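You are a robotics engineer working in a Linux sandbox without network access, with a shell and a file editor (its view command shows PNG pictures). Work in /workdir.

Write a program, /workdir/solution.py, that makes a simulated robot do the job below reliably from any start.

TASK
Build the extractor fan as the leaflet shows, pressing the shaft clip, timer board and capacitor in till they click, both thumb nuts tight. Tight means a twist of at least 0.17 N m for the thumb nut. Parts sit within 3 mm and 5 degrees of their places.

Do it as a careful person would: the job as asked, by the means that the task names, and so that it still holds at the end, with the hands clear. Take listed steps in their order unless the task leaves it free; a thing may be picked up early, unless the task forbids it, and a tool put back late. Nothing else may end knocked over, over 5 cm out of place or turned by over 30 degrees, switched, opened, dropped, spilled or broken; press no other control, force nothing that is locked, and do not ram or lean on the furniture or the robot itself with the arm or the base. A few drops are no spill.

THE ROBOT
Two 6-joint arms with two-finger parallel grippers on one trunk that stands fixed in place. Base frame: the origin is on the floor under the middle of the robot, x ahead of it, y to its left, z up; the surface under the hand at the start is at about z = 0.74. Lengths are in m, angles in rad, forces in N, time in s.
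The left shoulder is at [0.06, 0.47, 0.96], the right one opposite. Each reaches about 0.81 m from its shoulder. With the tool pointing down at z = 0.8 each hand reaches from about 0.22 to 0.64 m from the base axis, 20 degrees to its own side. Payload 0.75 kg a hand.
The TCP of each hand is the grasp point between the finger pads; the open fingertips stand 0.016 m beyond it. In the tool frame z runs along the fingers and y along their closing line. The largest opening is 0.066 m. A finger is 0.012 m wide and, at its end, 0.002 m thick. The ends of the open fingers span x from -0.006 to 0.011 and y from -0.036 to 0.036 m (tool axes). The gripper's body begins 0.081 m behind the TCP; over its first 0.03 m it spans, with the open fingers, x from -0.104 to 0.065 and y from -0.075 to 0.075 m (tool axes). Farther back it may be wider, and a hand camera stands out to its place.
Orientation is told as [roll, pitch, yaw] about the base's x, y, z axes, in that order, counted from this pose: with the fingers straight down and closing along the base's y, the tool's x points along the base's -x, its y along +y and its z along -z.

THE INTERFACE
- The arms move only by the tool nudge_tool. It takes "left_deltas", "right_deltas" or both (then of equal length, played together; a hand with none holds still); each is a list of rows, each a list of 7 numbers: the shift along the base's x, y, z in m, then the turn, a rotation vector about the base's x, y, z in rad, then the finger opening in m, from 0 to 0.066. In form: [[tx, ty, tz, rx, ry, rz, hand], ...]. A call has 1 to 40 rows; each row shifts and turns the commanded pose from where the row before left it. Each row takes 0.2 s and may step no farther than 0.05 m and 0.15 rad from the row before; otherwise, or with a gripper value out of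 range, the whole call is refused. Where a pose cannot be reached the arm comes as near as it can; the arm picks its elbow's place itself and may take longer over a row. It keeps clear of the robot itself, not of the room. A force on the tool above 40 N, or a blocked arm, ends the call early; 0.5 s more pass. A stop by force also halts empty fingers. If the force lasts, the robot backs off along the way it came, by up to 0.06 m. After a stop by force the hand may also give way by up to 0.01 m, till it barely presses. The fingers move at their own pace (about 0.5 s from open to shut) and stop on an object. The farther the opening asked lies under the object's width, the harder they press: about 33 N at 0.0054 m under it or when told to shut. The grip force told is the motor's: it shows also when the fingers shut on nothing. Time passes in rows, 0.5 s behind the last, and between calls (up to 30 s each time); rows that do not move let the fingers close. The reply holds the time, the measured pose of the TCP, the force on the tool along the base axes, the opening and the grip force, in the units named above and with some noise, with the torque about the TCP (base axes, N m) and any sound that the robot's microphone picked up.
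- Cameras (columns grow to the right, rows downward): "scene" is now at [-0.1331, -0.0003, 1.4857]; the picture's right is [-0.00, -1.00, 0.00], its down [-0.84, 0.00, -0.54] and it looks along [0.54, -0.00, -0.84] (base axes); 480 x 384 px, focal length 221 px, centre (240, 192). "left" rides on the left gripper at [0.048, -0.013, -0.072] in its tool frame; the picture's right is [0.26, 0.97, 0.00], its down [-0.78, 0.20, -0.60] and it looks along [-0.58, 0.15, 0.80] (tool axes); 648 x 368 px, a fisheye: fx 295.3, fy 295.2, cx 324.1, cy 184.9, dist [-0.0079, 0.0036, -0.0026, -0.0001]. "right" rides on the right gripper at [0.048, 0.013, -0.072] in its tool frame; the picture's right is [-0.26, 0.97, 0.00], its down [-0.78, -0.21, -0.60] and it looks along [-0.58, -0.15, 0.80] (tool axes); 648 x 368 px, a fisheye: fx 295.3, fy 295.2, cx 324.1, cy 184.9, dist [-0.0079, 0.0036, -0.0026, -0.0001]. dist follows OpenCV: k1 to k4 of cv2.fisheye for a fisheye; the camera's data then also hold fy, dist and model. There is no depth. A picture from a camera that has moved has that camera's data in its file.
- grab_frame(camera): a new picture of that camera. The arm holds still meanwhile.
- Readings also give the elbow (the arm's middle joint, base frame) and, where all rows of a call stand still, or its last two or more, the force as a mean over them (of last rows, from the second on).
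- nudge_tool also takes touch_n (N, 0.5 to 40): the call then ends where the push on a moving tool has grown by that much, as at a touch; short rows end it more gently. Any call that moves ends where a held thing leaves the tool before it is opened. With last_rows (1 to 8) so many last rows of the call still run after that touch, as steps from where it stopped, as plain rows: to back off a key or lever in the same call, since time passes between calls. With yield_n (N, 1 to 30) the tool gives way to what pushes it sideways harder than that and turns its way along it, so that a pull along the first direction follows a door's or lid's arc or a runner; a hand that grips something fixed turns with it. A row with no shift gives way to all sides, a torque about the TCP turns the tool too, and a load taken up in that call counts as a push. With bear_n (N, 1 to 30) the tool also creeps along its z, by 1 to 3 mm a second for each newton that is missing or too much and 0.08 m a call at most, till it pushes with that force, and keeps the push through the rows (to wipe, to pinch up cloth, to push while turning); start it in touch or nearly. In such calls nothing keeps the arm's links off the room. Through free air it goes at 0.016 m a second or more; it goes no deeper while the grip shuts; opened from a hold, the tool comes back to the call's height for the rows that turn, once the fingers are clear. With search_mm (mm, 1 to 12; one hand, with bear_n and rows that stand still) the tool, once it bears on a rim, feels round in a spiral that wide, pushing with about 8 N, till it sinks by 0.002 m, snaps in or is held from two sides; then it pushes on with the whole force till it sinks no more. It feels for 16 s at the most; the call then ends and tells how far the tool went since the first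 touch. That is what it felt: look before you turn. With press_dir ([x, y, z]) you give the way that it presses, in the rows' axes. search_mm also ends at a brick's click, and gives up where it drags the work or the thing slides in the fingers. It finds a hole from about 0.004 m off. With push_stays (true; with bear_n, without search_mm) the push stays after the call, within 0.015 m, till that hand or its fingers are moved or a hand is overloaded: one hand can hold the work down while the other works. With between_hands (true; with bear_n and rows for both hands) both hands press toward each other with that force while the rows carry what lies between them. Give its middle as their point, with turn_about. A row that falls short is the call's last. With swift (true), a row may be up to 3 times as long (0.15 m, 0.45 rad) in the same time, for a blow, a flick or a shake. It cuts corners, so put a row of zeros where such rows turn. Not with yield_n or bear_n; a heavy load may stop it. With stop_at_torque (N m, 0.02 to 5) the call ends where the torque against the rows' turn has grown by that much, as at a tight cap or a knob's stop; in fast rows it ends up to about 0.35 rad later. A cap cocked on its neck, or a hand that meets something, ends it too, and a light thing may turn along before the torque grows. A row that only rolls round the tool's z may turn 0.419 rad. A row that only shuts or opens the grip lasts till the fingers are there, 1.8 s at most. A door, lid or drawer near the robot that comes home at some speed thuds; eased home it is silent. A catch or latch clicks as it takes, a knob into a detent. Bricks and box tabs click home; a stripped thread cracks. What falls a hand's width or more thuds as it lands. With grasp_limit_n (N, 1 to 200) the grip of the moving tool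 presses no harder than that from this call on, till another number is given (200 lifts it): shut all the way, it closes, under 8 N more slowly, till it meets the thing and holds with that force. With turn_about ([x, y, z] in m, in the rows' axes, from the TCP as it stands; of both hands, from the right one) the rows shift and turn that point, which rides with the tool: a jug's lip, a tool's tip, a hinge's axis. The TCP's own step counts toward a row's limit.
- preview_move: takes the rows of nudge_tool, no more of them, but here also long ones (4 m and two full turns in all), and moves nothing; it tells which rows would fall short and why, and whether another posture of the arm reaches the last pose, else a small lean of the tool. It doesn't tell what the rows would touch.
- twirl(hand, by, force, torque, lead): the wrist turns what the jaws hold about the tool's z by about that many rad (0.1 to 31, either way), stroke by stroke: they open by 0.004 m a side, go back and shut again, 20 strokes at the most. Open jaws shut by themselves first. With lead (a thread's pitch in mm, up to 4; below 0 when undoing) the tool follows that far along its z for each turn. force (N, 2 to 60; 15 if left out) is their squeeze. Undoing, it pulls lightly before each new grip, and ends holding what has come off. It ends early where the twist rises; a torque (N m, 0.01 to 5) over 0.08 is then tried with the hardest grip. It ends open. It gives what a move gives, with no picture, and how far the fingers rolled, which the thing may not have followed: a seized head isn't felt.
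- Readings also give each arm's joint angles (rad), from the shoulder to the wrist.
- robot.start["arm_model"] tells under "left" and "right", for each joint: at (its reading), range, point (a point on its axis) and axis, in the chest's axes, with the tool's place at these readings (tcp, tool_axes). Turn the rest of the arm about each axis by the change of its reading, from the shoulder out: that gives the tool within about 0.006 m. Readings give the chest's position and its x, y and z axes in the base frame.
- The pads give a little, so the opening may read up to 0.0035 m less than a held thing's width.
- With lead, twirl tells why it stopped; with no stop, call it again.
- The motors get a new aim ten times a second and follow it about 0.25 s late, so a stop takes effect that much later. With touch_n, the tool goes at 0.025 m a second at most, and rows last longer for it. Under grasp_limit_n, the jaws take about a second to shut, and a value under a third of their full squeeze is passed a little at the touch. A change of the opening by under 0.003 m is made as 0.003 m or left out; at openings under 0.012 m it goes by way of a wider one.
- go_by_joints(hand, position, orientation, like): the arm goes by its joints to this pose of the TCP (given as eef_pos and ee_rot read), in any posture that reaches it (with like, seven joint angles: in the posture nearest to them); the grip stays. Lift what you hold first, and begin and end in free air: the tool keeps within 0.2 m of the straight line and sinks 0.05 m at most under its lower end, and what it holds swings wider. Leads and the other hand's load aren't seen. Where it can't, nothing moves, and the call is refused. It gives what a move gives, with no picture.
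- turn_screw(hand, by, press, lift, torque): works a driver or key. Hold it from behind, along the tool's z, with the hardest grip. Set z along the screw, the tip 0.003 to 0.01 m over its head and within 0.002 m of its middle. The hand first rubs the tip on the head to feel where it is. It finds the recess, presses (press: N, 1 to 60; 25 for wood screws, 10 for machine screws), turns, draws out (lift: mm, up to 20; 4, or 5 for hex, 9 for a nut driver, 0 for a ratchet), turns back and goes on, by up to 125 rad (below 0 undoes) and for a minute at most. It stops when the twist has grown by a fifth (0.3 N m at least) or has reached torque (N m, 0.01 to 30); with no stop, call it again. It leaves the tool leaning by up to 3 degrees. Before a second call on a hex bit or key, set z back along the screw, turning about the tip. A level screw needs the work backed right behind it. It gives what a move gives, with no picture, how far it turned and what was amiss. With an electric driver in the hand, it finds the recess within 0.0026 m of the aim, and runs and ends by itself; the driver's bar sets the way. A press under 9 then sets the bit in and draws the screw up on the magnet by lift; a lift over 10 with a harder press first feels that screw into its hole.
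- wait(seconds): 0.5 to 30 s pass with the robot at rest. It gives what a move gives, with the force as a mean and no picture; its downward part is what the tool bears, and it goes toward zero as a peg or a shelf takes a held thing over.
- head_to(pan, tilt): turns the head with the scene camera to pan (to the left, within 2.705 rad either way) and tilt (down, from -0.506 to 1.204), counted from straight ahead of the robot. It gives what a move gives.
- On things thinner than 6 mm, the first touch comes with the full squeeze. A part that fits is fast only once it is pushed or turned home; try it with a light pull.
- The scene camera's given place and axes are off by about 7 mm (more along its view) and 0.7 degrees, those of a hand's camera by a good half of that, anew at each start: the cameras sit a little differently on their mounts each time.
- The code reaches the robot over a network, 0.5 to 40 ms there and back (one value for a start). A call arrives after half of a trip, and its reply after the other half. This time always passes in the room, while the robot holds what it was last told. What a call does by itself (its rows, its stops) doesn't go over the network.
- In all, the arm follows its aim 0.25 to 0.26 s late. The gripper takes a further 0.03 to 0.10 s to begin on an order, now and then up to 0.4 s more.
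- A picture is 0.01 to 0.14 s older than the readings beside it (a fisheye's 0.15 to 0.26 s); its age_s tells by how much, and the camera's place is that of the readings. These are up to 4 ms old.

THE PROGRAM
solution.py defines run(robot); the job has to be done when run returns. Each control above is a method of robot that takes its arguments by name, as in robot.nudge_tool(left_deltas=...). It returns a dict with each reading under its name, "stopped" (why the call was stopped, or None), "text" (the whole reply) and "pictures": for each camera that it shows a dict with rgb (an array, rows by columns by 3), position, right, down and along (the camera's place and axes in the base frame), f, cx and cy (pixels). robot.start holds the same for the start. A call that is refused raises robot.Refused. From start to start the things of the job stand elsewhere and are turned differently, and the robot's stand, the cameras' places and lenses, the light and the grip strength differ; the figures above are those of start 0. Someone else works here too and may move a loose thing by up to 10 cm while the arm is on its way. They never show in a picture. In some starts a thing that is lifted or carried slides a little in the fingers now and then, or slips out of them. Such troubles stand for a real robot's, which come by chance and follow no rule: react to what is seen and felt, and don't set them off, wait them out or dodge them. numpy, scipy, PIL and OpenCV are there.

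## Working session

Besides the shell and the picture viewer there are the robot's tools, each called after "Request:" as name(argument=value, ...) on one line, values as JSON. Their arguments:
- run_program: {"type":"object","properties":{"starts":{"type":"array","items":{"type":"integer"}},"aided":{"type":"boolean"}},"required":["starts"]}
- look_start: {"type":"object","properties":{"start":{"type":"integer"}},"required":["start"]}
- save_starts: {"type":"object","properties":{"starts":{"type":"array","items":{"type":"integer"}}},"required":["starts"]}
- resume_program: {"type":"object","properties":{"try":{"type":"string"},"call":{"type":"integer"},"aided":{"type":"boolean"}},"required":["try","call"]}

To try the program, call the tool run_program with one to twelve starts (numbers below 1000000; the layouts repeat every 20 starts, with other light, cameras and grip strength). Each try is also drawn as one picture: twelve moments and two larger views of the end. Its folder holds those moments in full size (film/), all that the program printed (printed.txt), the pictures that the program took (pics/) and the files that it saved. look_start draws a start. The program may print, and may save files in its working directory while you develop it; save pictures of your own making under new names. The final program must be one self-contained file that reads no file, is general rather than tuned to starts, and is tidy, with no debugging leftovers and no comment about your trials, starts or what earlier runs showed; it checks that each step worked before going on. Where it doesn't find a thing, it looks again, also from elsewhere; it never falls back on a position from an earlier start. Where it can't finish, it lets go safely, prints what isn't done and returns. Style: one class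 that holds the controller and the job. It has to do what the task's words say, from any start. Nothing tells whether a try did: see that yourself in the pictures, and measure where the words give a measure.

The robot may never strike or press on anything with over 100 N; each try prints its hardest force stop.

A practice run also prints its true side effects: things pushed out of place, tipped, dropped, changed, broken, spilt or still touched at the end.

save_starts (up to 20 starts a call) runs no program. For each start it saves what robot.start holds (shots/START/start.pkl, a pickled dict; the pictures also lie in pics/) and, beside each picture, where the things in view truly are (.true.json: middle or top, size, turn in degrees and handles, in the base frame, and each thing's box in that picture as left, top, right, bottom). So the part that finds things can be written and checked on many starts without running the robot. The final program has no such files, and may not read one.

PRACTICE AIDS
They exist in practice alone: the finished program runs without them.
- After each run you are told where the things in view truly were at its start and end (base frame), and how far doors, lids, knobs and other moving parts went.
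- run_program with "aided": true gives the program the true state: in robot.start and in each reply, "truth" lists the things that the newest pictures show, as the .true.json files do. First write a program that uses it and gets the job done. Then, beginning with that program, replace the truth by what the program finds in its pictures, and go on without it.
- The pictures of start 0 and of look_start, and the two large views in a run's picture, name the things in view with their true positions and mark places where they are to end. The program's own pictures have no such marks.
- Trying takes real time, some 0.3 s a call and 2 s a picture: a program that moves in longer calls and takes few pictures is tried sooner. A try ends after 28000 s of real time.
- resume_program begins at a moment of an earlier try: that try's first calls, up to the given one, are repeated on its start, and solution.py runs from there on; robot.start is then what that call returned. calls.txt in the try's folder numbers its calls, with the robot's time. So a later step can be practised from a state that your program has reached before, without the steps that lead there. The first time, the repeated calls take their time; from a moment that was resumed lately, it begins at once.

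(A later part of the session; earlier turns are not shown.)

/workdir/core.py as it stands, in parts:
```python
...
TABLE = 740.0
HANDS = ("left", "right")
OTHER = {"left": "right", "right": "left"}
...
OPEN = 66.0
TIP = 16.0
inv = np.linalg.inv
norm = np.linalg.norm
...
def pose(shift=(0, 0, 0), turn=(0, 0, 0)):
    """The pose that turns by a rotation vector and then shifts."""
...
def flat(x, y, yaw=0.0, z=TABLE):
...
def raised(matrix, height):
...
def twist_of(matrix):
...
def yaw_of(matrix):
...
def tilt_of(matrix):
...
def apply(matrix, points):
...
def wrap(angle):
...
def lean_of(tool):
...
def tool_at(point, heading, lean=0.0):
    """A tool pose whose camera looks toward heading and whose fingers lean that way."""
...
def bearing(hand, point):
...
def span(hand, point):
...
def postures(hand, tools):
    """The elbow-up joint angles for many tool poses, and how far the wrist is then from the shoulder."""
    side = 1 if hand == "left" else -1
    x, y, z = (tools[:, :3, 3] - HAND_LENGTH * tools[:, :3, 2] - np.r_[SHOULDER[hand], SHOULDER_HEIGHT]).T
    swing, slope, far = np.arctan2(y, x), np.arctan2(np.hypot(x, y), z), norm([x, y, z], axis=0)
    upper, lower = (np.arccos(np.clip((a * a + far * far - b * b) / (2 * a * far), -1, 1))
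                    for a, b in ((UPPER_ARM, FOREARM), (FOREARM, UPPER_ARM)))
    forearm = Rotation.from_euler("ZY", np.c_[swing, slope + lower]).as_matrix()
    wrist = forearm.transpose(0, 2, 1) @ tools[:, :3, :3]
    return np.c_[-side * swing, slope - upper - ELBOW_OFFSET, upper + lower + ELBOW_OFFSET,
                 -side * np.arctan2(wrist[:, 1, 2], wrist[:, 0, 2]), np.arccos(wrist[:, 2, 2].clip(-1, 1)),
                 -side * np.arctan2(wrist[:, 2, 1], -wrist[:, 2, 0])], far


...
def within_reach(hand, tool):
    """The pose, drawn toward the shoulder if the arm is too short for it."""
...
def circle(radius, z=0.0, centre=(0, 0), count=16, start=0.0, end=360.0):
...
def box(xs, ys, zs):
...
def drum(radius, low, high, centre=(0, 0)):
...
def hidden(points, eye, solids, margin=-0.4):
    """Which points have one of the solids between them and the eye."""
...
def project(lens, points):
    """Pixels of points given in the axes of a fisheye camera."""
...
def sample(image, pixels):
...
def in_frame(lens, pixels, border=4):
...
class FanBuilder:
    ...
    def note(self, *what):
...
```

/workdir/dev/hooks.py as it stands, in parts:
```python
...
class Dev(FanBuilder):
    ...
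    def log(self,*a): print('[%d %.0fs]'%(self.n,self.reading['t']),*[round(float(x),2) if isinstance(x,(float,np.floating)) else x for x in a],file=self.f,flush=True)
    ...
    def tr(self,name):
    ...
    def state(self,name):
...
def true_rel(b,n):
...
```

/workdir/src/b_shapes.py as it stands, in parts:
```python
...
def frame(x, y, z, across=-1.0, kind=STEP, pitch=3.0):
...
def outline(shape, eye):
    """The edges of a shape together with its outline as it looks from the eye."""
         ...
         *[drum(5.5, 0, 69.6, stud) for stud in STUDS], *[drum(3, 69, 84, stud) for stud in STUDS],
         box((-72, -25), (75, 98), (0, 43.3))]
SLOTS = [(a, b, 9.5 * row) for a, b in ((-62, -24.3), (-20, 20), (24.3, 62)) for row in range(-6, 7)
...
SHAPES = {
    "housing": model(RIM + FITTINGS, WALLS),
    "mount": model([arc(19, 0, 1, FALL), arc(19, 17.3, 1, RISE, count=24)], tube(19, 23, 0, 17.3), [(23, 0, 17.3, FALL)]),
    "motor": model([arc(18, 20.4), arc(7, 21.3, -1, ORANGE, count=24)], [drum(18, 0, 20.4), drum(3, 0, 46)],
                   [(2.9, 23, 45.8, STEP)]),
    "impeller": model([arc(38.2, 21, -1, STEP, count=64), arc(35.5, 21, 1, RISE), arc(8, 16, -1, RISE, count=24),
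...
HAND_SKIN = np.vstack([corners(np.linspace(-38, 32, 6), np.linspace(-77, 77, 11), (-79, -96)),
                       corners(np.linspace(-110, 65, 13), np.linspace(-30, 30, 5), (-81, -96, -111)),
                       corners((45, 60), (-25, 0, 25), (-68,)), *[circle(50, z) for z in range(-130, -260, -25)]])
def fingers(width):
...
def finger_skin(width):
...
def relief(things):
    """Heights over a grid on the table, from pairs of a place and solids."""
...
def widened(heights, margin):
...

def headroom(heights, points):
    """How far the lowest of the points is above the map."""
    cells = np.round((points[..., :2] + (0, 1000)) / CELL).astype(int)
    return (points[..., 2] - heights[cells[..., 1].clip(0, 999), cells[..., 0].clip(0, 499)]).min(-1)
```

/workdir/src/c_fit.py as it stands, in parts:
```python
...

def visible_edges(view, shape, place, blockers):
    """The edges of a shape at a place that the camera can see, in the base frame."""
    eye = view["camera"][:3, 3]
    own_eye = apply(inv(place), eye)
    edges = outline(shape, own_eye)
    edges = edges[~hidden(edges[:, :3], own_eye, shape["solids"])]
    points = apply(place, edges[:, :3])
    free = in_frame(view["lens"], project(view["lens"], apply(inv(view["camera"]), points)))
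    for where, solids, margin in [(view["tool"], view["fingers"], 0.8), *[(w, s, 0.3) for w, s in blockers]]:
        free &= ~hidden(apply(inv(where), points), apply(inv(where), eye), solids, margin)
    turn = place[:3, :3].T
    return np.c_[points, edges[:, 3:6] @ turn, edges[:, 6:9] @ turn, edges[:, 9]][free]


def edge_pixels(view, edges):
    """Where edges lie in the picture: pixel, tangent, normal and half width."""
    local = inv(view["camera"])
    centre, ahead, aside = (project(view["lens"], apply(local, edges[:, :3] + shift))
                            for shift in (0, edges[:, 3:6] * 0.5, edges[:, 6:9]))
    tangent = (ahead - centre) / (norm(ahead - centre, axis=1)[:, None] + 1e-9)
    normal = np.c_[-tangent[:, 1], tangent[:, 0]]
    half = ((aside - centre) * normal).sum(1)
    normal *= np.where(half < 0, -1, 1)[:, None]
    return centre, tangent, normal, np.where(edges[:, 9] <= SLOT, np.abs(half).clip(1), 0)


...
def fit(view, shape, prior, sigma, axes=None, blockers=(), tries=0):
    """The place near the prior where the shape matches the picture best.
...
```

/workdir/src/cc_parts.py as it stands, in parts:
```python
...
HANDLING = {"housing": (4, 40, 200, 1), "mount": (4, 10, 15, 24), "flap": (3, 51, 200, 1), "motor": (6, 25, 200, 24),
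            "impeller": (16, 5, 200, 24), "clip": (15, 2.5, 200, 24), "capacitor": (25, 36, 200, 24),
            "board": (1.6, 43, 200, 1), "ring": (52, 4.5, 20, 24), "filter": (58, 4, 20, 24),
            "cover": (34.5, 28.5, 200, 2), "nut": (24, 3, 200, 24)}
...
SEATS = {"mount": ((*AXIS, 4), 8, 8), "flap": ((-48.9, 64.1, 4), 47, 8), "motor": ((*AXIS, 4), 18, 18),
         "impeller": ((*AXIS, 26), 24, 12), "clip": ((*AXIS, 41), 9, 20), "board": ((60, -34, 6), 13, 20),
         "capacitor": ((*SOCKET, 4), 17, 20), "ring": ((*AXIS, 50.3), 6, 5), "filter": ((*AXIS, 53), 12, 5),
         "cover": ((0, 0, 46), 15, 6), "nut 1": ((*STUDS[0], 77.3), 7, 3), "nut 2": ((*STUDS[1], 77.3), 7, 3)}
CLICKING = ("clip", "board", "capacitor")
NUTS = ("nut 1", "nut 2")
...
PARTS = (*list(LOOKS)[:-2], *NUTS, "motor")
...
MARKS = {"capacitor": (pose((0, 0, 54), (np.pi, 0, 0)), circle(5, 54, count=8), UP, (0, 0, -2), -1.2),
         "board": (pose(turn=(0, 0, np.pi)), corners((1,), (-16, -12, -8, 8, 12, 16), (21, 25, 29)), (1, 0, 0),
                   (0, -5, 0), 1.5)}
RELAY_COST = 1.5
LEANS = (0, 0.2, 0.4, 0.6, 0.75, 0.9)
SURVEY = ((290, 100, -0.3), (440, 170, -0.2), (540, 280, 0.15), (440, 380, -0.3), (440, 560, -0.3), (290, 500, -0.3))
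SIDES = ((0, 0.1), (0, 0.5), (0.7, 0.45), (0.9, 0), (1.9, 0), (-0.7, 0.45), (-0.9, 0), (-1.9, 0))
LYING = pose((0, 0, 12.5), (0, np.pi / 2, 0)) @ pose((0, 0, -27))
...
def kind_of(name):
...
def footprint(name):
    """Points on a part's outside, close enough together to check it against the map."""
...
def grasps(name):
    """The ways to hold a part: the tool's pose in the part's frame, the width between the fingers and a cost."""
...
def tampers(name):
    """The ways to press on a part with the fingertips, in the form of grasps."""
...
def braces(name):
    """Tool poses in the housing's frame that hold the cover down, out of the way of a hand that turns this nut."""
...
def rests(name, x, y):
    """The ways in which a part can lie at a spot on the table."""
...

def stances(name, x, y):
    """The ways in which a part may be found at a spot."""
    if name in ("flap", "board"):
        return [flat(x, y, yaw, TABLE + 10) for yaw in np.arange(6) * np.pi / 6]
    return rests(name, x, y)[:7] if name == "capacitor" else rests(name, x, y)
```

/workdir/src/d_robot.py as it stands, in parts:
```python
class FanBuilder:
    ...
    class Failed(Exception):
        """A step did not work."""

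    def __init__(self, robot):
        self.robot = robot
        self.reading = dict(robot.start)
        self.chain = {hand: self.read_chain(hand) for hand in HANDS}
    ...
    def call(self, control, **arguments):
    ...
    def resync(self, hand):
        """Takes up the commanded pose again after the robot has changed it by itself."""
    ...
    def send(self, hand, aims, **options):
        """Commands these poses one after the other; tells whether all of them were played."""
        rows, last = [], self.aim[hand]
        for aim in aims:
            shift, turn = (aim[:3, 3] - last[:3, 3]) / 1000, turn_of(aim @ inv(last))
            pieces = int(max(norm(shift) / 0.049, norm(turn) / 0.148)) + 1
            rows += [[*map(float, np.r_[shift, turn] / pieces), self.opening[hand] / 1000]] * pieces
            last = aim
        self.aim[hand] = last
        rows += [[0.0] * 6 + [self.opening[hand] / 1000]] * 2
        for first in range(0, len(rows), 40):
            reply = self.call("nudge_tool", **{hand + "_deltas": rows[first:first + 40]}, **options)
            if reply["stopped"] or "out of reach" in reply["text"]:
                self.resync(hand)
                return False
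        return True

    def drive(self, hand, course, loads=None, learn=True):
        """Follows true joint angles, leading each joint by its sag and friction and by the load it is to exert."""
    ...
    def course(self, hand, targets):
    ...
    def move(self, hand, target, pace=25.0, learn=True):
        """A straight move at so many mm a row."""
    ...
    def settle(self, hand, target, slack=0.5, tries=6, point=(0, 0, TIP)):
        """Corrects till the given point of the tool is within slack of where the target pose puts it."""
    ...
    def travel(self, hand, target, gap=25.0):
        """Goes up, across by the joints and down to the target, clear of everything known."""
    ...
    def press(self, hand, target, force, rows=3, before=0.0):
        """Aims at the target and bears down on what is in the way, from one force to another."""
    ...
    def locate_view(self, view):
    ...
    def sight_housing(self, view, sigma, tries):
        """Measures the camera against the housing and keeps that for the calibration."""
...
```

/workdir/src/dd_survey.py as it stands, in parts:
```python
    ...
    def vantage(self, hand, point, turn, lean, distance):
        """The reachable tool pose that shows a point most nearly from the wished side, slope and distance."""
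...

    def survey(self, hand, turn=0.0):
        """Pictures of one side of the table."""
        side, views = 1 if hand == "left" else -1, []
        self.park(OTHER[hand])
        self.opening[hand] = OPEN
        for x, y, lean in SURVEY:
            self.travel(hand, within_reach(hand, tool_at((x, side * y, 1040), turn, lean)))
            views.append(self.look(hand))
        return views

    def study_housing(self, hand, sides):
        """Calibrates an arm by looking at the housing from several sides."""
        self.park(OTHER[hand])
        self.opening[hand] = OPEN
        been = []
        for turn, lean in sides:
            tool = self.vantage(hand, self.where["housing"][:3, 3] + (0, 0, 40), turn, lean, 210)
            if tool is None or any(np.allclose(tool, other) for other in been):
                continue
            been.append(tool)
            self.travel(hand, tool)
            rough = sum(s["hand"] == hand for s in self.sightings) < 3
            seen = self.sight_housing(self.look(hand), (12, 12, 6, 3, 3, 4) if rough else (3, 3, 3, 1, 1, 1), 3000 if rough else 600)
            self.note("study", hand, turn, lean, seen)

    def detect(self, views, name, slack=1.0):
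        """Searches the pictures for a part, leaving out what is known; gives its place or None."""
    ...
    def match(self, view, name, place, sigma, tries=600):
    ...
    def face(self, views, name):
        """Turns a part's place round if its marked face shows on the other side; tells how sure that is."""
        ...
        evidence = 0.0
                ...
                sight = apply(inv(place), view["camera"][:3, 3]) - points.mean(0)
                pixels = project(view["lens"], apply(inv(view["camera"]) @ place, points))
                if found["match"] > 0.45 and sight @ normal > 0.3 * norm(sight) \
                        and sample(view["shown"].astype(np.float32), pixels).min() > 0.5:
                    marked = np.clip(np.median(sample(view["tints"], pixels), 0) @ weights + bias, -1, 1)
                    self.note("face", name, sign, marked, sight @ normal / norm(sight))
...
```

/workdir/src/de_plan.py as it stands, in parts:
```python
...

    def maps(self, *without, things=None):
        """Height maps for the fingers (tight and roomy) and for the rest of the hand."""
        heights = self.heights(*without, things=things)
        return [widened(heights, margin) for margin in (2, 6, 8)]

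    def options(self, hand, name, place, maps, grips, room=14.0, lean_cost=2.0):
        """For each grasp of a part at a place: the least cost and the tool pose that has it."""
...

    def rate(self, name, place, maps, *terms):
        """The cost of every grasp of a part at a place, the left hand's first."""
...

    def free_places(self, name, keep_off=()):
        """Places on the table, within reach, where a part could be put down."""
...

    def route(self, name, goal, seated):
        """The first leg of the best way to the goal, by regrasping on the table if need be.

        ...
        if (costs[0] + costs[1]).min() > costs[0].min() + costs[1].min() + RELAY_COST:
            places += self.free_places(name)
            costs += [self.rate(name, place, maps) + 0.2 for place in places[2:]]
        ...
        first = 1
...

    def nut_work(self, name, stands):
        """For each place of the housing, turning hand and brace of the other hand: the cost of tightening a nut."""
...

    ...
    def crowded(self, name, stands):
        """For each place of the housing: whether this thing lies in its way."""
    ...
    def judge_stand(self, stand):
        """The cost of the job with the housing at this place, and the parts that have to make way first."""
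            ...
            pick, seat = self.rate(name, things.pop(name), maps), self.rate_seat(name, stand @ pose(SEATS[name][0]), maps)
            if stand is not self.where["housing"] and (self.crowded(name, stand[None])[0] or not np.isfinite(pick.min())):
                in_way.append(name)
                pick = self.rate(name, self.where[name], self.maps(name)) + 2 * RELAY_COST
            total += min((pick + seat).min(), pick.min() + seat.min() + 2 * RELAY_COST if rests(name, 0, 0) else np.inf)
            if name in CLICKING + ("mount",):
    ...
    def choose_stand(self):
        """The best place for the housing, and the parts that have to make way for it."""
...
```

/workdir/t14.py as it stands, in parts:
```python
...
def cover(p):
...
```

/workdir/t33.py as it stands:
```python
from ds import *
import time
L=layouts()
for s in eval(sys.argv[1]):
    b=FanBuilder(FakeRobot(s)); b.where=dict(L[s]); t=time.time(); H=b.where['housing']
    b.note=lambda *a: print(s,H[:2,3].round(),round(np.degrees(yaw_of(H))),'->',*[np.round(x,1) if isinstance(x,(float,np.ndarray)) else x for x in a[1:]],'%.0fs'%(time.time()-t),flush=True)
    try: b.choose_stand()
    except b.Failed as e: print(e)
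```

```bash
cd /workdir && python3 - <<'E'
p='/workdir/src/b_shapes.py'; s=open(p).read()
s=s.replace('''         box((-72, -25), (75, 98), (0, 43.3))]''','''         box((-72, -25), (75, 98), (0, 43.3)), box((-90, 90), (-75, 75), (0, 4))]''')
s=s.replace('''def headroom(heights, points):''','''def margins(heights):
    """The map widened for the fingers (tightly and roomily) and for the rest of the hand."""
    return [widened(heights, margin) for margin in (2, 6, 8)]


def headroom(heights, points):''')
open(p,'w').write(s)

p='/workdir/src/c_fit.py'; s=open(p).read()
old=s[s.index("def visible_edges"):s.index("def edge_pixels")]
new='''def in_sight(view, points, blockers):
    """Which points lie in the picture with neither the fingers nor a blocker before them."""
    eye = view["camera"][:3, 3]
    free = in_frame(view["lens"], project(view["lens"], apply(inv(view["camera"]), points)))
    for where, solids, margin in [(view["tool"], view["fingers"], 0.8), *[(w, s, 0.3) for w, s in blockers]]:
        free &= ~hidden(apply(inv(where), points), apply(inv(where), eye), solids, margin)
    return free


def visible_edges(view, shape, place, blockers):
    """The edges of a shape at a place that the camera can see, in the base frame."""
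    eye = apply(inv(place), view["camera"][:3, 3])
    edges = outline(shape, eye)
    edges = edges[~hidden(edges[:, :3], eye, shape["solids"])]
    points, turn = apply(place, edges[:, :3]), place[:3, :3].T
    return np.c_[points, edges[:, 3:6] @ turn, edges[:, 6:9] @ turn, edges[:, 9]][in_sight(view, points, blockers)]


'''
s=s.replace(old,new)
open(p,'w').write(s)

p='/workdir/src/cc_parts.py'; s=open(p).read()
s=s.replace('''def stances(name, x, y):''','''def free_places(name, heights):
    """Places on the table, within reach, where a part could be put down."""
    heights, step = widened(heights, 22), 60 if name in ("cover", "housing", "capacitor") else 30
    places = [place for x in range(240, 560, step) for y in range(-420, 421, step) for place in rests(name, x, y)]
    return [place for place in places if headroom(heights, apply(place, footprint(name))) > -1]


def stances(name, x, y):''')
s=s.replace("RELAY_COST = 1.5\n","RELAY_COST = 1.5\nTIGHT, STROKE, PITCH = 0.25, 2.2, 0.8\nPECKS = np.vstack([np.zeros(3), circle(1.0, count=5), circle(2.0, count=8)])\n")
open(p,'w').write(s)

p='/workdir/src/de_plan.py'; s=open(p).read()
a=s.index("    def maps(self"); b=s.index("    def options(")
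s=s[:a]+'''    def maps(self, *without, things=None):
        return margins(self.heights(*without, things=things))

'''+s[b:]
a=s.index("    def free_places("); b=s.index("    def route(")
s=s[:a]+s[b:]
s=s.replace("self.free_places(name)","free_places(name, self.heights(name))")
s=s.replace('''            if stand is not self.where["housing"] and (self.crowded(name, stand[None])[0] or not np.isfinite(pick.min())):
                in_way.append(name)
                pick = self.rate(name, self.where[name], self.maps(name)) + 2 * RELAY_COST
''','''            moved = stand is not self.where["housing"]
            if not np.isfinite(pick.min()) and not np.isfinite(self.rate(name, self.where[name], self.maps(name, "housing", things=things)).min()):
                pick = self.rate(name, self.where[name], self.maps(things={}))
            elif moved and (self.crowded(name, stand[None])[0] or not np.isfinite(pick.min())):
                in_way.append(name)
                pick = self.rate(name, self.where[name], self.maps(name)) + 2 * RELAY_COST
''')
s=s.replace('''    def nut_work(self''','''    def best_rest(self, name, heights, grips=None, hands=HANDS):
        """The free place to which a part is most easily brought with one of these grasps."""
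        maps, places = margins(heights), free_places(name, heights)
        if grips is None:
            grips, start = grasps(name), self.where[name]
            lifts = self.rate(name, start, self.maps(name))
        else:
            lifts, start = 0.0, self.tool(hands[0])
        costs = [(lifts + np.concatenate([self.options(hand, name, place, maps, grips)[0] for hand in hands])).min()
                 + norm(place[:2, 3] - start[:2, 3]) / 600 for place in places]
        if not np.isfinite(min(costs, default=np.inf)):
            raise self.Failed(f"there is no room to put the {name} down")
        return places[np.argmin(costs)]

    def nut_work(self''')
open(p,'w').write(s)

p='/workdir/src/d_robot.py'; s=open(p).read()
s=s.replace('''        """A step did not work."""
''','''        """A step did not work."""

    class Lost(Failed):
        """The named thing is not where it should be."""
''')
s=s.replace('''            if reply["stopped"] or "out of reach" in reply["text"]:
                self.resync(hand)
                return False
''','''            if reply["stopped"] or "out of reach" in reply["text"]:
                self.resync(hand)
                if self.held[hand] and "left the tool" in str(reply["stopped"]):
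                    self.lose(hand)
                return False
''')
open(p,'w').write(s)

p='/workdir/src/dd_survey.py'; s=open(p).read()
s=s.replace('''        self.park(OTHER[hand])
        self.opening[hand] = OPEN
        for x, y, lean in SURVEY:
            self.travel(hand, within_reach(hand, tool_at((x, side * y, 1040), turn, lean)))
            views.append(self.look(hand))
        return views
''','''        for x, y, lean in SURVEY:
            views.append(self.look_from(hand, within_reach(hand, tool_at((x, side * y, 1040), turn, lean))))
        return views
''').replace('''        side, views = 1 if hand == "left" else -1, []
        for x, y, lean in SURVEY:
            views.append(self.look_from(hand, within_reach(hand, tool_at((x, side * y, 1040), turn, lean))))
        return views
''','''        side = 1 if hand == "left" else -1
        return [self.look_from(hand, within_reach(hand, tool_at((x, side * y, 1040), turn, lean))) for x, y, lean in SURVEY]
''')
s=s.replace('''    def survey(self''','''    def look_from(self, hand, tool):
        self.park(OTHER[hand])
        if not self.held[hand]:
            self.opening[hand] = OPEN
        self.travel(hand, tool)
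        return self.look(hand)

    def survey(self''')
s=s.replace('''        self.park(OTHER[hand])
        self.opening[hand] = OPEN
        been = []''','''        been = []''')
s=s.replace('''            self.travel(hand, tool)
            rough = sum(s["hand"] == hand for s in self.sightings) < 3
            seen = self.sight_housing(self.look(hand), (12, 12, 6, 3, 3, 4) if rough else (3, 3, 3, 1, 1, 1), 3000 if rough else 600)
''','''            rough = sum(s["hand"] == hand and s["stand"] == self.housing_moves for s in self.sightings) < 3
            seen = self.sight_housing(self.look_from(hand, tool), (12, 12, 6, 3, 3, 4) if rough else (3, 3, 3, 1, 1, 1), 3000 if rough else 600)
''')
s=s.replace('''                pixels = project(view["lens"], apply(inv(view["camera"]) @ place, points))
                if found["match"] > 0.45 and sight @ normal > 0.3 * norm(sight) \\
                        and sample(view["shown"].astype(np.float32), pixels).min() > 0.5:
''','''                pixels = project(view["lens"], apply(inv(view["camera"]) @ place, points))
                if found["match"] > 0.45 and sight @ normal > 0.3 * norm(sight) \\
                        and in_sight(view, apply(place, points), self.blockers(view, name)).all():
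''')
s+='''
    def orient(self, views, name):
        """Makes sure which way round a part lies, looking at it from the side if the pictures leave a doubt."""
        views, point = list(views), apply(self.where[name], MARKS[name][1].mean(0))
        hand = min(HANDS, key=lambda h: span(h, point))
        normal = self.where[name][:3, :3] @ MARKS[name][2]
        turn = wrap(2 * (np.arctan2(normal[1], normal[0]) - bearing(hand, point))) / 2
        for side, lean in ((turn, 0.35), (turn - np.copysign(np.pi, turn), 0.35), (turn, 0.6), (0, 0)):
            if self.face(views, name) > 1.4:
                return
            tool = self.vantage(hand, point, side, lean, 170)
            if tool is not None:
                views.append(self.look_from(hand, tool))
        if self.face(views, name) < 0.3:
            raise self.Failed(f"it can't be seen which way round the {name} lies")

    def find_parts(self):
        """Looks the table over, calibrates both arms on the housing and finds every part."""
        views = []
        for turn in (0.0, 0.7, -0.7):
            views += self.survey("left", turn) + self.survey("right", turn)
            if "housing" not in self.where:
                place = self.detect(views, "housing", 3.0)
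                if place is None:
                    continue
                self.put("housing", flat(*place[:2, 3], yaw_of(place)))
                for hand in HANDS:
                    self.study_housing(hand, SIDES)
                for view in views:
                    self.sight_housing(self.locate_view(view), (3, 3, 3, 1, 1, 1), 600)
            for name in PARTS:
                place = None if name in self.where else self.detect([self.locate_view(view) for view in views], name)
                if place is not None:
                    self.put(name, place)
            if all(name in self.where for name in PARTS):
                break
        else:
            raise self.Failed("not found: " + ", ".join(name for name in PARTS if name not in self.where))
        self.place_holder()
        for name in MARKS:
            self.orient(views, name)

    def place_holder(self):
        """The holder lies between the flap and the board, which stand in it."""
        flap, board = self.where["flap"][:2, 3], self.where["board"][:2, 3]
        yaw = np.arctan2(*(board - flap)[::-1]) - np.pi / 2
        self.where["holder"] = flat(*(flap + board) / 2, yaw)
        if abs(wrap(yaw_of(self.where["flap"]) - yaw)) > np.pi / 2:
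            self.where["flap"] = self.where["flap"] @ pose(turn=(0, 0, np.pi))

    def find_again(self, name):
        """Looks for a thing that is not where it was: first round about, then all over the table."""
        last, views = self.where[name], []
        point = np.r_[apply(last, footprint(name).mean(0))[:2], TABLE]
        hand = min(HANDS, key=lambda h: span(h, point))
        looks = [lambda turn=turn: [self.look_from(hand, tool) for tool in [self.vantage(hand, point, turn, 0, 300)] if tool is not None]
                 for turn in (0, 0.9, -0.9)] + [lambda h=h: self.survey(h) for h in (hand, OTHER[hand])]
        for look in looks:
            views += look()
            place = self.detect(views, name) if views else None
            if place is not None:
                self.note("found again", name, place[:3, 3] - last[:3, 3])
                self.put(name, place)
                if name in MARKS:
                    self.orient(views, name)
                return
        raise self.Failed(f"the {name} can't be found")
'''
open(p,'w').write(s)
E
cat > src/e_handle.py <<'E'

    # ------------------------------------------------------------ keeping track

    def blockers(self, view, *without):
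        things = [(place, SHAPES[kind_of(name)]["solids"]) for name, place in self.where.items()
                  if name not in without and norm(place[:2, 3] - view["camera"][:2, 3]) < 350]
        held = self.held[view["hand"]]
        if held and held[0] not in without:
            things.append((view["tool"] @ held[1], SHAPES[kind_of(held[0])]["solids"]))
        return things

    def seat(self, name):
        """Where a part belongs; one that goes onto another goes where the top of that was seen."""
        point = np.array(SEATS[name][0], float)
        base = {"impeller": "motor", "clip": "impeller", "filter": "ring"}.get(name)
        if base in self.fitted:
            point[:2] = apply(inv(self.where["housing"]) @ self.where[base], (0, 0, footprint(base)[:, 2].max()))[:2]
        return self.where["housing"] @ pose(point)

    def put(self, name, place):
        """Notes where a part is; what is fitted goes along with the housing."""
        if name == "housing" and name in self.where:
            for other in self.fitted:
                self.where[other] = place @ inv(self.where[name]) @ self.where[other]
        self.where[name] = place

    def spot(self, view, name, sigma, least=0.4):
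        """Measures a part that lies near its known place; tells whether it is there."""
        found = self.match(view, name, self.where[name], sigma)
        self.note("spot", name, found)
        if found["match"] > least:
            self.put(name, found["place"])
        return found["match"] > least

    def spot_housing(self, view, sigma):
        """Measures the housing, by its cover once that is on; tells whether it is there."""
        if "cover" not in self.fitted:
            return self.spot(view, "housing", sigma)
        before = self.where["cover"]
        seen = self.spot(view, "cover", sigma)
        change, self.where["cover"] = self.where["cover"] @ inv(before), before
        self.put("housing", change @ self.where["housing"])
        return seen

    def lose(self, hand):
        """Notes that a part has left the hand."""
        name, hold = self.held[hand]
        self.where[name], self.held[hand] = flat(*(self.tool(hand) @ hold)[:2, 3]), None
        raise self.Lost(name)

    def check_hold(self, hand, view):
        """Measures how the part lies in the fingers."""
        name, hold = self.held[hand]
        fits = []
        for sigma, tries in (((3, 1, 2, 2, 4, 4) if name == "housing" else (1.5, 0.6, 1.5, 1, 3, 1), 600), ((4, 1.5, 4, 8, 15, 15), 3000)):
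            fits.append(fit(view, SHAPES[kind_of(name)], view["tool"] @ hold, np.array(sigma, float),
                            view["tool"] @ pose((2, 0, 9)), self.blockers(view, name), tries))
            self.note("hold", name, fits[-1])
            if fits[-1]["match"] > 0.55:
                break
        found = fits[-1] if fits[-1]["match"] > max(0.45, fits[0]["match"] + 0.12) else fits[0]
        width = HANDLING[kind_of(name)][0]
        if found["match"] > 0.3 and (width < 5 or self.width(hand) > width / 3):
            self.held[hand] = name, inv(view["tool"]) @ found["place"]
        elif width < 5 or self.width(hand) < width / 3:
            self.lose(hand)

    # ------------------------------------------------------------ handling

    def park(self, hand):
        target = tool_at((300, 540 if hand == "left" else -540, 960), 0)
        if norm(self.tool(hand)[:3, 3] - target[:3, 3]) > 40:
            self.travel(hand, target)

    def load(self, hand):
        return self.reading[hand + "_mean force"][2]

    def gap(self, hand, target):
        return self.tool(hand)[2, 3] - target[2, 3]

    def lower(self, hand, target, force=5.0, step=4.0):
        """Goes down toward the target till something bears that force; tells how far above it the tool stays."""
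        free, gaps = self.load(hand), [np.inf, np.inf, self.gap(hand, target)]
        while gaps[-1] > 0.3 and gaps[-3] - gaps[-1] > 0.3 and self.load(hand) - free < force:
            self.move(hand, raised(target, max(gaps[-1] - step, -1)), 1.5, learn=False)
            gaps.append(self.gap(hand, target))
            self.note("lower", self.tool(hand)[:3, 3] - target[:3, 3], self.reading[hand + "_mean force"])
        return gaps[-1]

    def bear(self, hand, target, force):
        """Presses down ever harder, following what gives way, till a click; tells how far above the target it ends."""
        level, self.sounds = 0.0, ""
        for _ in range(12):
            before, level, gap = level, min(level + 6, force), self.gap(hand, target)
            self.press(hand, raised(target, gap), level, 3, before)
            self.note("bear", level, self.tool(hand)[:3, 3] - target[:3, 3], self.reading[hand + "_mean force"])
            if "snap" in self.sounds or gap < -3 or (before == force and gap - self.gap(hand, target) < 0.3):
                break
        gap = self.gap(hand, target)
        self.press(hand, self.tool(hand), 1, 2, level)
        return gap

    def pick(self, hand, name, grip):
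        """Takes a part, looking at it on the way, and lifts it a little."""
        tool = self.options(hand, name, self.where[name], self.maps(name), [grip])[1][0]
        hold = inv(tool) @ self.where[name]
        rise = apply(self.where[name], footprint(name))[:, 2].max() + 6 - apply(tool, (7, 0, TIP))[2]
        slant = 1.3 if name in ("flap", "board") else 0.3
        if not self.spot(self.look_from(hand, within_reach(hand, raised(tool, rise + 18))), name, (6, 6, 1, slant, slant, 4)):
            raise self.Lost(name)
        self.opening[hand] = min(OPEN, grip[1] + 14)
        self.settle(hand, raised(self.where[name] @ inv(hold), rise), 1.0, 3)
        if not self.spot(self.look(hand), name, (1.5, 1.5, 1, 0.3, 0.3, 1), 0.3):
            raise self.Lost(name)
        tool = self.where[name] @ inv(hold)
        self.move(hand, raised(tool, 3), 6)
        self.settle(hand, tool, 0.6, 4)
        self.grip(hand, 0, HANDLING[kind_of(name)][2])
        self.held[hand] = name, inv(self.tool(hand)) @ self.where.pop(name)
        self.note("grip", name, self.width(hand), self.reading[hand + "_finger_force"], twist_of(inv(tool) @ self.tool(hand)))
        self.move(hand, within_reach(hand, raised(self.tool(hand), 30)), 6)
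        self.check_hold(hand, self.look(hand))

    def release(self, hand):
        name, hold = self.held[hand]
        self.where[name], self.held[hand] = self.tool(hand) @ hold, None
        self.grip(hand, self.width(hand) + 9)
        self.move(hand, within_reach(hand, raised(self.tool(hand), 35)), 8)

    def actual_grasp(self, hand):
        return inv(self.held[hand][1]), self.width(hand), 0.0

    def posed(self, hand, place):
        """The best of the like places for the part in the hand; None if the hand gets at none of them."""
        name, hold = self.held[hand]
        cost, tool = self.options(hand, name, place, self.maps(), [self.actual_grasp(hand)], 8.0)
        if np.isfinite(cost[0]):
            return tool[0] @ hold
        self.note("no clear pose", name)
        return None if rests(name, 0, 0) else place

    def set_down(self, hand, place=None):
        """Puts the held part on the table: at this place if the hand gets there, else at a free one."""
        name = self.held[hand][0]
        place = None if place is None else self.posed(hand, place)
        if place is None:
            place = self.posed(hand, self.best_rest(name, self.heights(), [self.actual_grasp(hand)], [hand]))
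        self.travel(hand, within_reach(hand, raised(place, 24) @ inv(self.held[hand][1])))
        self.check_hold(hand, self.look(hand))
        tool = place @ inv(self.held[hand][1])
        self.settle(hand, raised(tool, 4), 1.0, 3)
        self.lower(hand, raised(tool, -3), 7 if name == "housing" else 3, 3)
        self.release(hand)
        self.where[name] = place

    def make_way(self, name):
        """Moves a neighbour aside if no hand gets at the part otherwise."""
        place = self.where[name]
        if np.isfinite(self.rate(name, place, self.maps(name)).min()):
            return
        for other in sorted(self.where, key=lambda n: norm(self.where[n][:2, 3] - place[:2, 3])):
            if other not in (name, "housing", "holder", "flap", "board", *self.fitted) \
                    and np.isfinite(self.rate(name, place, self.maps(name, other)).min()):
                return self.put_aside(other, flat(*place[:2, 3]), [drum(170, 0, 5)])

    def put_aside(self, name, place, solids):
        """Moves a part off the ground that these solids cover."""
        rest = self.best_rest(name, np.maximum(self.heights(name), relief([(place, solids)])))
        self.set_down(self.bring(name, rest, False), rest)

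    def bring(self, name, goal, seated):
        """Takes a part, regrasping it as needed, till a hand holds it in a way fit for the goal; gives that hand."""
        self.make_way(name)
        for _ in range(6):
            hand, grip, place, final = self.route(name, goal, seated)
            if final and name == "cover" and seated:
                self.preview_seat(hand, grip)
            self.pick(hand, name, grip)
            if final and self.posed(hand, goal) is not None:
                return hand
            self.set_down(hand, None if final else place)
        raise self.Failed(f"the {name} could not be brought near")
E
cat > src/f_job.py <<'E'

    # ------------------------------------------------------------ the job

    def place_housing(self):
        """Brings the housing to where the hands get at all its seats."""
        for _ in range(3):
            stand, in_way = self.choose_stand()
            if stand is self.where["housing"]:
                return
            for name in in_way:
                self.put_aside(name, stand, SHAPES["housing"]["solids"])
            self.set_down(self.bring("housing", stand, False), stand)
            self.housing_moves += 1
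            for hand in HANDS:
                self.study_housing(hand, SIDES[:5])
            if not any(s["stand"] == self.housing_moves for s in self.sightings):
                raise self.Lost("housing")
            if np.isfinite(self.judge_stand(self.where["housing"])[0]):
                return
        raise self.Failed("the housing could not be brought within reach")

    def preview_seat(self, hand, grip):
        """Measures the housing from where the hand will be with the cover, which then hides it."""
        tool = self.options(hand, "cover", self.seat("cover"), self.maps("cover"), [grip], 8.0)[1][0]
        if not self.spot_housing(self.look_from(hand, within_reach(hand, raised(tool, 45))), (4, 4, 1, 0.3, 0.3, 2)):
            raise self.Lost("housing")

    def insert(self, hand, name):
        """Lowers the held part into its seat, feeling round if it lands on the edge; gives the tool's pose there."""
        point, entry, _ = SEATS[name]
        turn = inv(self.seat(name)) @ self.posed(hand, self.seat(name))

        def target(height, shift=np.zeros(3)):
            return pose(shift + (0, 0, height)) @ self.seat(name) @ turn @ inv(self.held[hand][1])

        self.travel(hand, within_reach(hand, target(max(entry + 24, 76 - point[2]))))
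        for sigma in ((4, 4, 1, 0.3, 0.3, 2), (1, 1, 0.5, 0.2, 0.2, 0.5)):
            view = self.look(hand)
            self.check_hold(hand, view)
            if name != "cover" and not self.spot_housing(view, sigma):
                raise self.Lost("housing")
            self.settle(hand, target(entry + 12), 1.0, 2)
            self.settle(hand, target(entry + 4), 0.4, 5, self.held[hand][1][:3, 3])
        for shift in PECKS:
            if shift.any():
                self.move(hand, raised(self.tool(hand), 4), 2)
                self.settle(hand, target(entry + 3, shift), 0.4, 4, self.held[hand][1][:3, 3])
            gap = self.lower(hand, target(-2, shift)) - 2
            if gap > entry - 3.5 and not shift.any():
                gap = self.bear(hand, target(0), 10)
            self.note("inserted", name, shift, gap)
            if gap < entry - 3.5:
                return target(0, shift)
        raise self.Failed(f"the {name} does not go into its seat")

    def tamp(self, name, force):
        """Presses a part home with the fingertips; gives the hand that did it."""
        plans = [self.options(hand, name, self.seat(name), self.maps(name), tampers(name), 0.0, 12.0) for hand in HANDS]
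        side, way = divmod(np.argmin([costs for costs, _ in plans]), len(tampers(name)))
        hand, tool = HANDS[side], inv(self.where["housing"]) @ plans[side][1][way]
        view = self.look_from(hand, within_reach(hand, raised(self.where["housing"] @ tool, max(30, 105 - tool[2, 3]))))
        if not self.spot_housing(view, (3, 3, 1, 0.3, 0.3, 2)):
            raise self.Lost("housing")
        tool = self.where["housing"] @ tool
        self.grip(hand, tampers(name)[way][1], 200)
        self.settle(hand, raised(tool, 9), 0.5)
        self.lower(hand, raised(tool, -2), 4, 3)
        gap = self.bear(hand, tool, force)
        self.note("tamped", name, gap, self.sounds)
        self.move(hand, within_reach(hand, raised(self.tool(hand), 35)), 8)
        return hand

    def misfit(self, hand, name):
        """Looks at a fitted part; tells how far it is off, as a share of what is allowed."""
        self.grip(hand, OPEN)
        view = self.look(hand)
        self.spot_housing(view, (2, 2, 1, 0.3, 0.3, 1))
        if not self.spot(view, name, (2, 2, 2, 1.5, 1.5, 1.5), 0.25):
            return np.inf
        error = inv(self.where["housing"] @ pose(SEATS[name][0])) @ self.where[name]
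        self.note("seated", name, error[:3, 3], np.degrees(tilt_of(error)))
        return max(norm(error[:3, 3]) / 3, np.degrees(tilt_of(error)) / 5)

    def install(self, name):
        """Fetches a part, puts it into its seat, presses it home and checks it."""
        hand = next((h for h in HANDS if self.held[h]), None) or self.bring(name, self.seat(name), True)
        gap = self.bear(hand, self.insert(hand, name), SEATS[name][2])
        clicked = "snap" in self.sounds
        self.note("pressed", name, gap, self.sounds)
        self.release(hand)
        self.fitted.append(name)
        if name == "mount" or (name in CLICKING and not clicked):
            hand = self.tamp(name, 31 if name in CLICKING else 20)
            clicked = "snap" in self.sounds
        self.note("misfit", name, self.misfit(hand, name), clicked)

    def brace(self, name):
        """Lets one hand hold the cover down; gives the other, which is to turn this nut."""
        costs, maps = self.nut_work(name, self.where["housing"][None])[0], self.maps()
        tools = self.where["housing"] @ braces(name)
        costs += [0 if headroom(maps[1], apply(raised(tool, 5), finger_skin(0))) > 0 and headroom(maps[2], apply(tool, HAND_SKIN)) > 6
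                  else np.inf for tool in tools]
        if not np.isfinite(costs.min()):
            raise self.Failed(f"the hands don't get at {name} together")
        side, way = divmod(costs.argmin(), len(tools))
        hand = HANDS[1 - side]
        if not self.spot_housing(self.look_from(hand, within_reach(hand, raised(tools[way], 35))), (4, 4, 1, 0.3, 0.3, 2)):
            raise self.Lost("housing")
        tool = self.where["housing"] @ braces(name)[way]
        self.note("brace", hand, costs.min(), braces(name)[way][:3, 3], lean_of(tool))
        self.grip(hand, 0, 200)
        self.settle(hand, raised(tool, 10), 1.5, 3)
        self.lower(hand, raised(tool, -3), 4, 3)
        self.press(hand, self.tool(hand), 11)
        return OTHER[hand]

    def twist(self, hand, count):
        """The mean torque about the upright with which the hand is held back."""
        readings = [self.reading[hand + "_torque"][2]]
        readings += [self.call("wait", seconds=0.5)[hand + "_torque"][2] for _ in range(count - 1)]
        return np.mean(readings)

    def tighten(self, name):
        """Screws a thumb nut down, stroke by stroke, till it is tight."""
        hand, turned, free = self.brace(name), 0.0, []

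        def over(spin, height=0.0):
            point = self.seat(name)[:3, 3] + (0, 0, 19 + height - min(turned * PITCH / (2 * np.pi), 4.8))
            return tool_at(point, bearing(hand, point) + spin)

        def roll(start, end, learn):
            spins = np.linspace(start, end, 2 + int(abs(end - start) / 0.14))[1:]
            self.drive(hand, self.course(hand, [over(spin) for spin in spins]), learn=learn)

        self.opening[hand] = OPEN
        self.travel(hand, over(STROKE, 36))
        self.spot_housing(self.look(hand), (3, 3, 1, 0.3, 0.3, 1.5))
        self.opening[hand] = 38.0
        self.settle(hand, over(STROKE, 14), 1.0, 3)
        net = 0.0
        while net < TIGHT and turned < 80:
            self.settle(hand, over(STROKE), 0.5, 4)
            if self.grip(hand, 0, 200) < 15:
                raise self.Failed(f"{name} is not on its stud")
            spin = STROKE
            while net < TIGHT and spin > 0.01 - STROKE:
                step = min(np.clip((TIGHT + 0.02 - net) / 0.25, 0.15, 1.1), spin + STROKE)
                roll(spin, spin - step, False)
                spin, turned = spin - step, turned + step
                twist = self.twist(hand, 1 if net < 0.06 else 4)
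                net = twist - np.median(free or [twist])
                free += [twist] * (len(free) < 12)
                self.note("turn", name, turned, spin, twist, net, self.width(hand), self.reading[hand + "_mean force"])
            self.grip(hand, 38)
            if net < TIGHT:
                roll(spin, STROKE, True)
        for each in (hand, OTHER[hand]):
            self.move(each, within_reach(each, raised(self.tool(each), 40)), 8)
        if net < TIGHT:
            raise self.Failed(f"{name} does not get tight")

    def persist(self, step, *arguments):
        """Does a step; looks for whatever goes astray in it and tries again."""
        for _ in range(5):
            try:
                return step(*arguments)
            except self.Lost as lost:
                self.note("LOST", lost.args[0])
                self.find_again(lost.args[0])
        raise self.Failed("things keep going astray")

    def withdraw(self):
        """Puts down what is still held and takes both hands away."""
        for hand in HANDS:
            try:
                if self.held[hand]:
                    self.set_down(hand)
                self.park(hand)
            except self.Failed as reason:
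                print(f"The {hand} hand could not withdraw: {reason}")

    def build(self):
        steps = [("finding the parts", self.find_parts), ("placing the housing", self.place_housing),
                 *[(f"fitting the {name}", self.install, name) for name in SEATS],
                 *[(f"tightening the {name}", self.tighten, name) for name in NUTS]]
        for number, (_, *step) in enumerate(steps):
            try:
                self.persist(*step)
            except self.Failed as reason:
                print(f"Stopped, as {reason}. Not done: {', '.join(label for label, *_ in steps[number:])}.")
                break
        else:
            print("The fan is built.")
        self.withdraw()
E
cat > dev/full.py <<'E'
def experiment(b):
    """whole job with truth logging where available"""
    persist=b.persist
    def p(step,*a):
        b.log('=====',step.__name__,*a); b.state(f'state{b.n}.pkl')
        try: persist(step,*a)
        except b.Failed as e: b.log('FAILED',e); raise
        if a: true_rel(b,a[0])
        if step.__name__=='find_parts' and b.truth:
            T={}
            for v in b.views:
                b.truth=v['truth']
                for n in b.where:
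                    if b.tr(kind_of(n)): T[n]=min([(round(norm(apply(b.where[n],footprint(n).mean(0))[:2]-c[:2]))) for c,_,_ in b.tr(kind_of(n))]+[T.get(n,999)])
            b.log('errors',T)
    b.persist=p
    b.build()
E
python3 build.py dev/full.py && python3 t33.py "(11,4)" | cut -c1-200
```

```text
11 [520. 210.] 15 -> [295.  30.] 180.0 ['mount'] 19.4 [ inf 19.4 19.7 20.2 20.2 20.6 20.1 21.5 20.9 22.4 20.2 21.1] 3s
4 [457. 137.] -99 -> [295.  30.] 180.0 [] 18.1 [ inf 18.1 18.6 18.7 18.6 19.4 19.3 18.9 19.4 19.2 22.6 20.8] 3s
```

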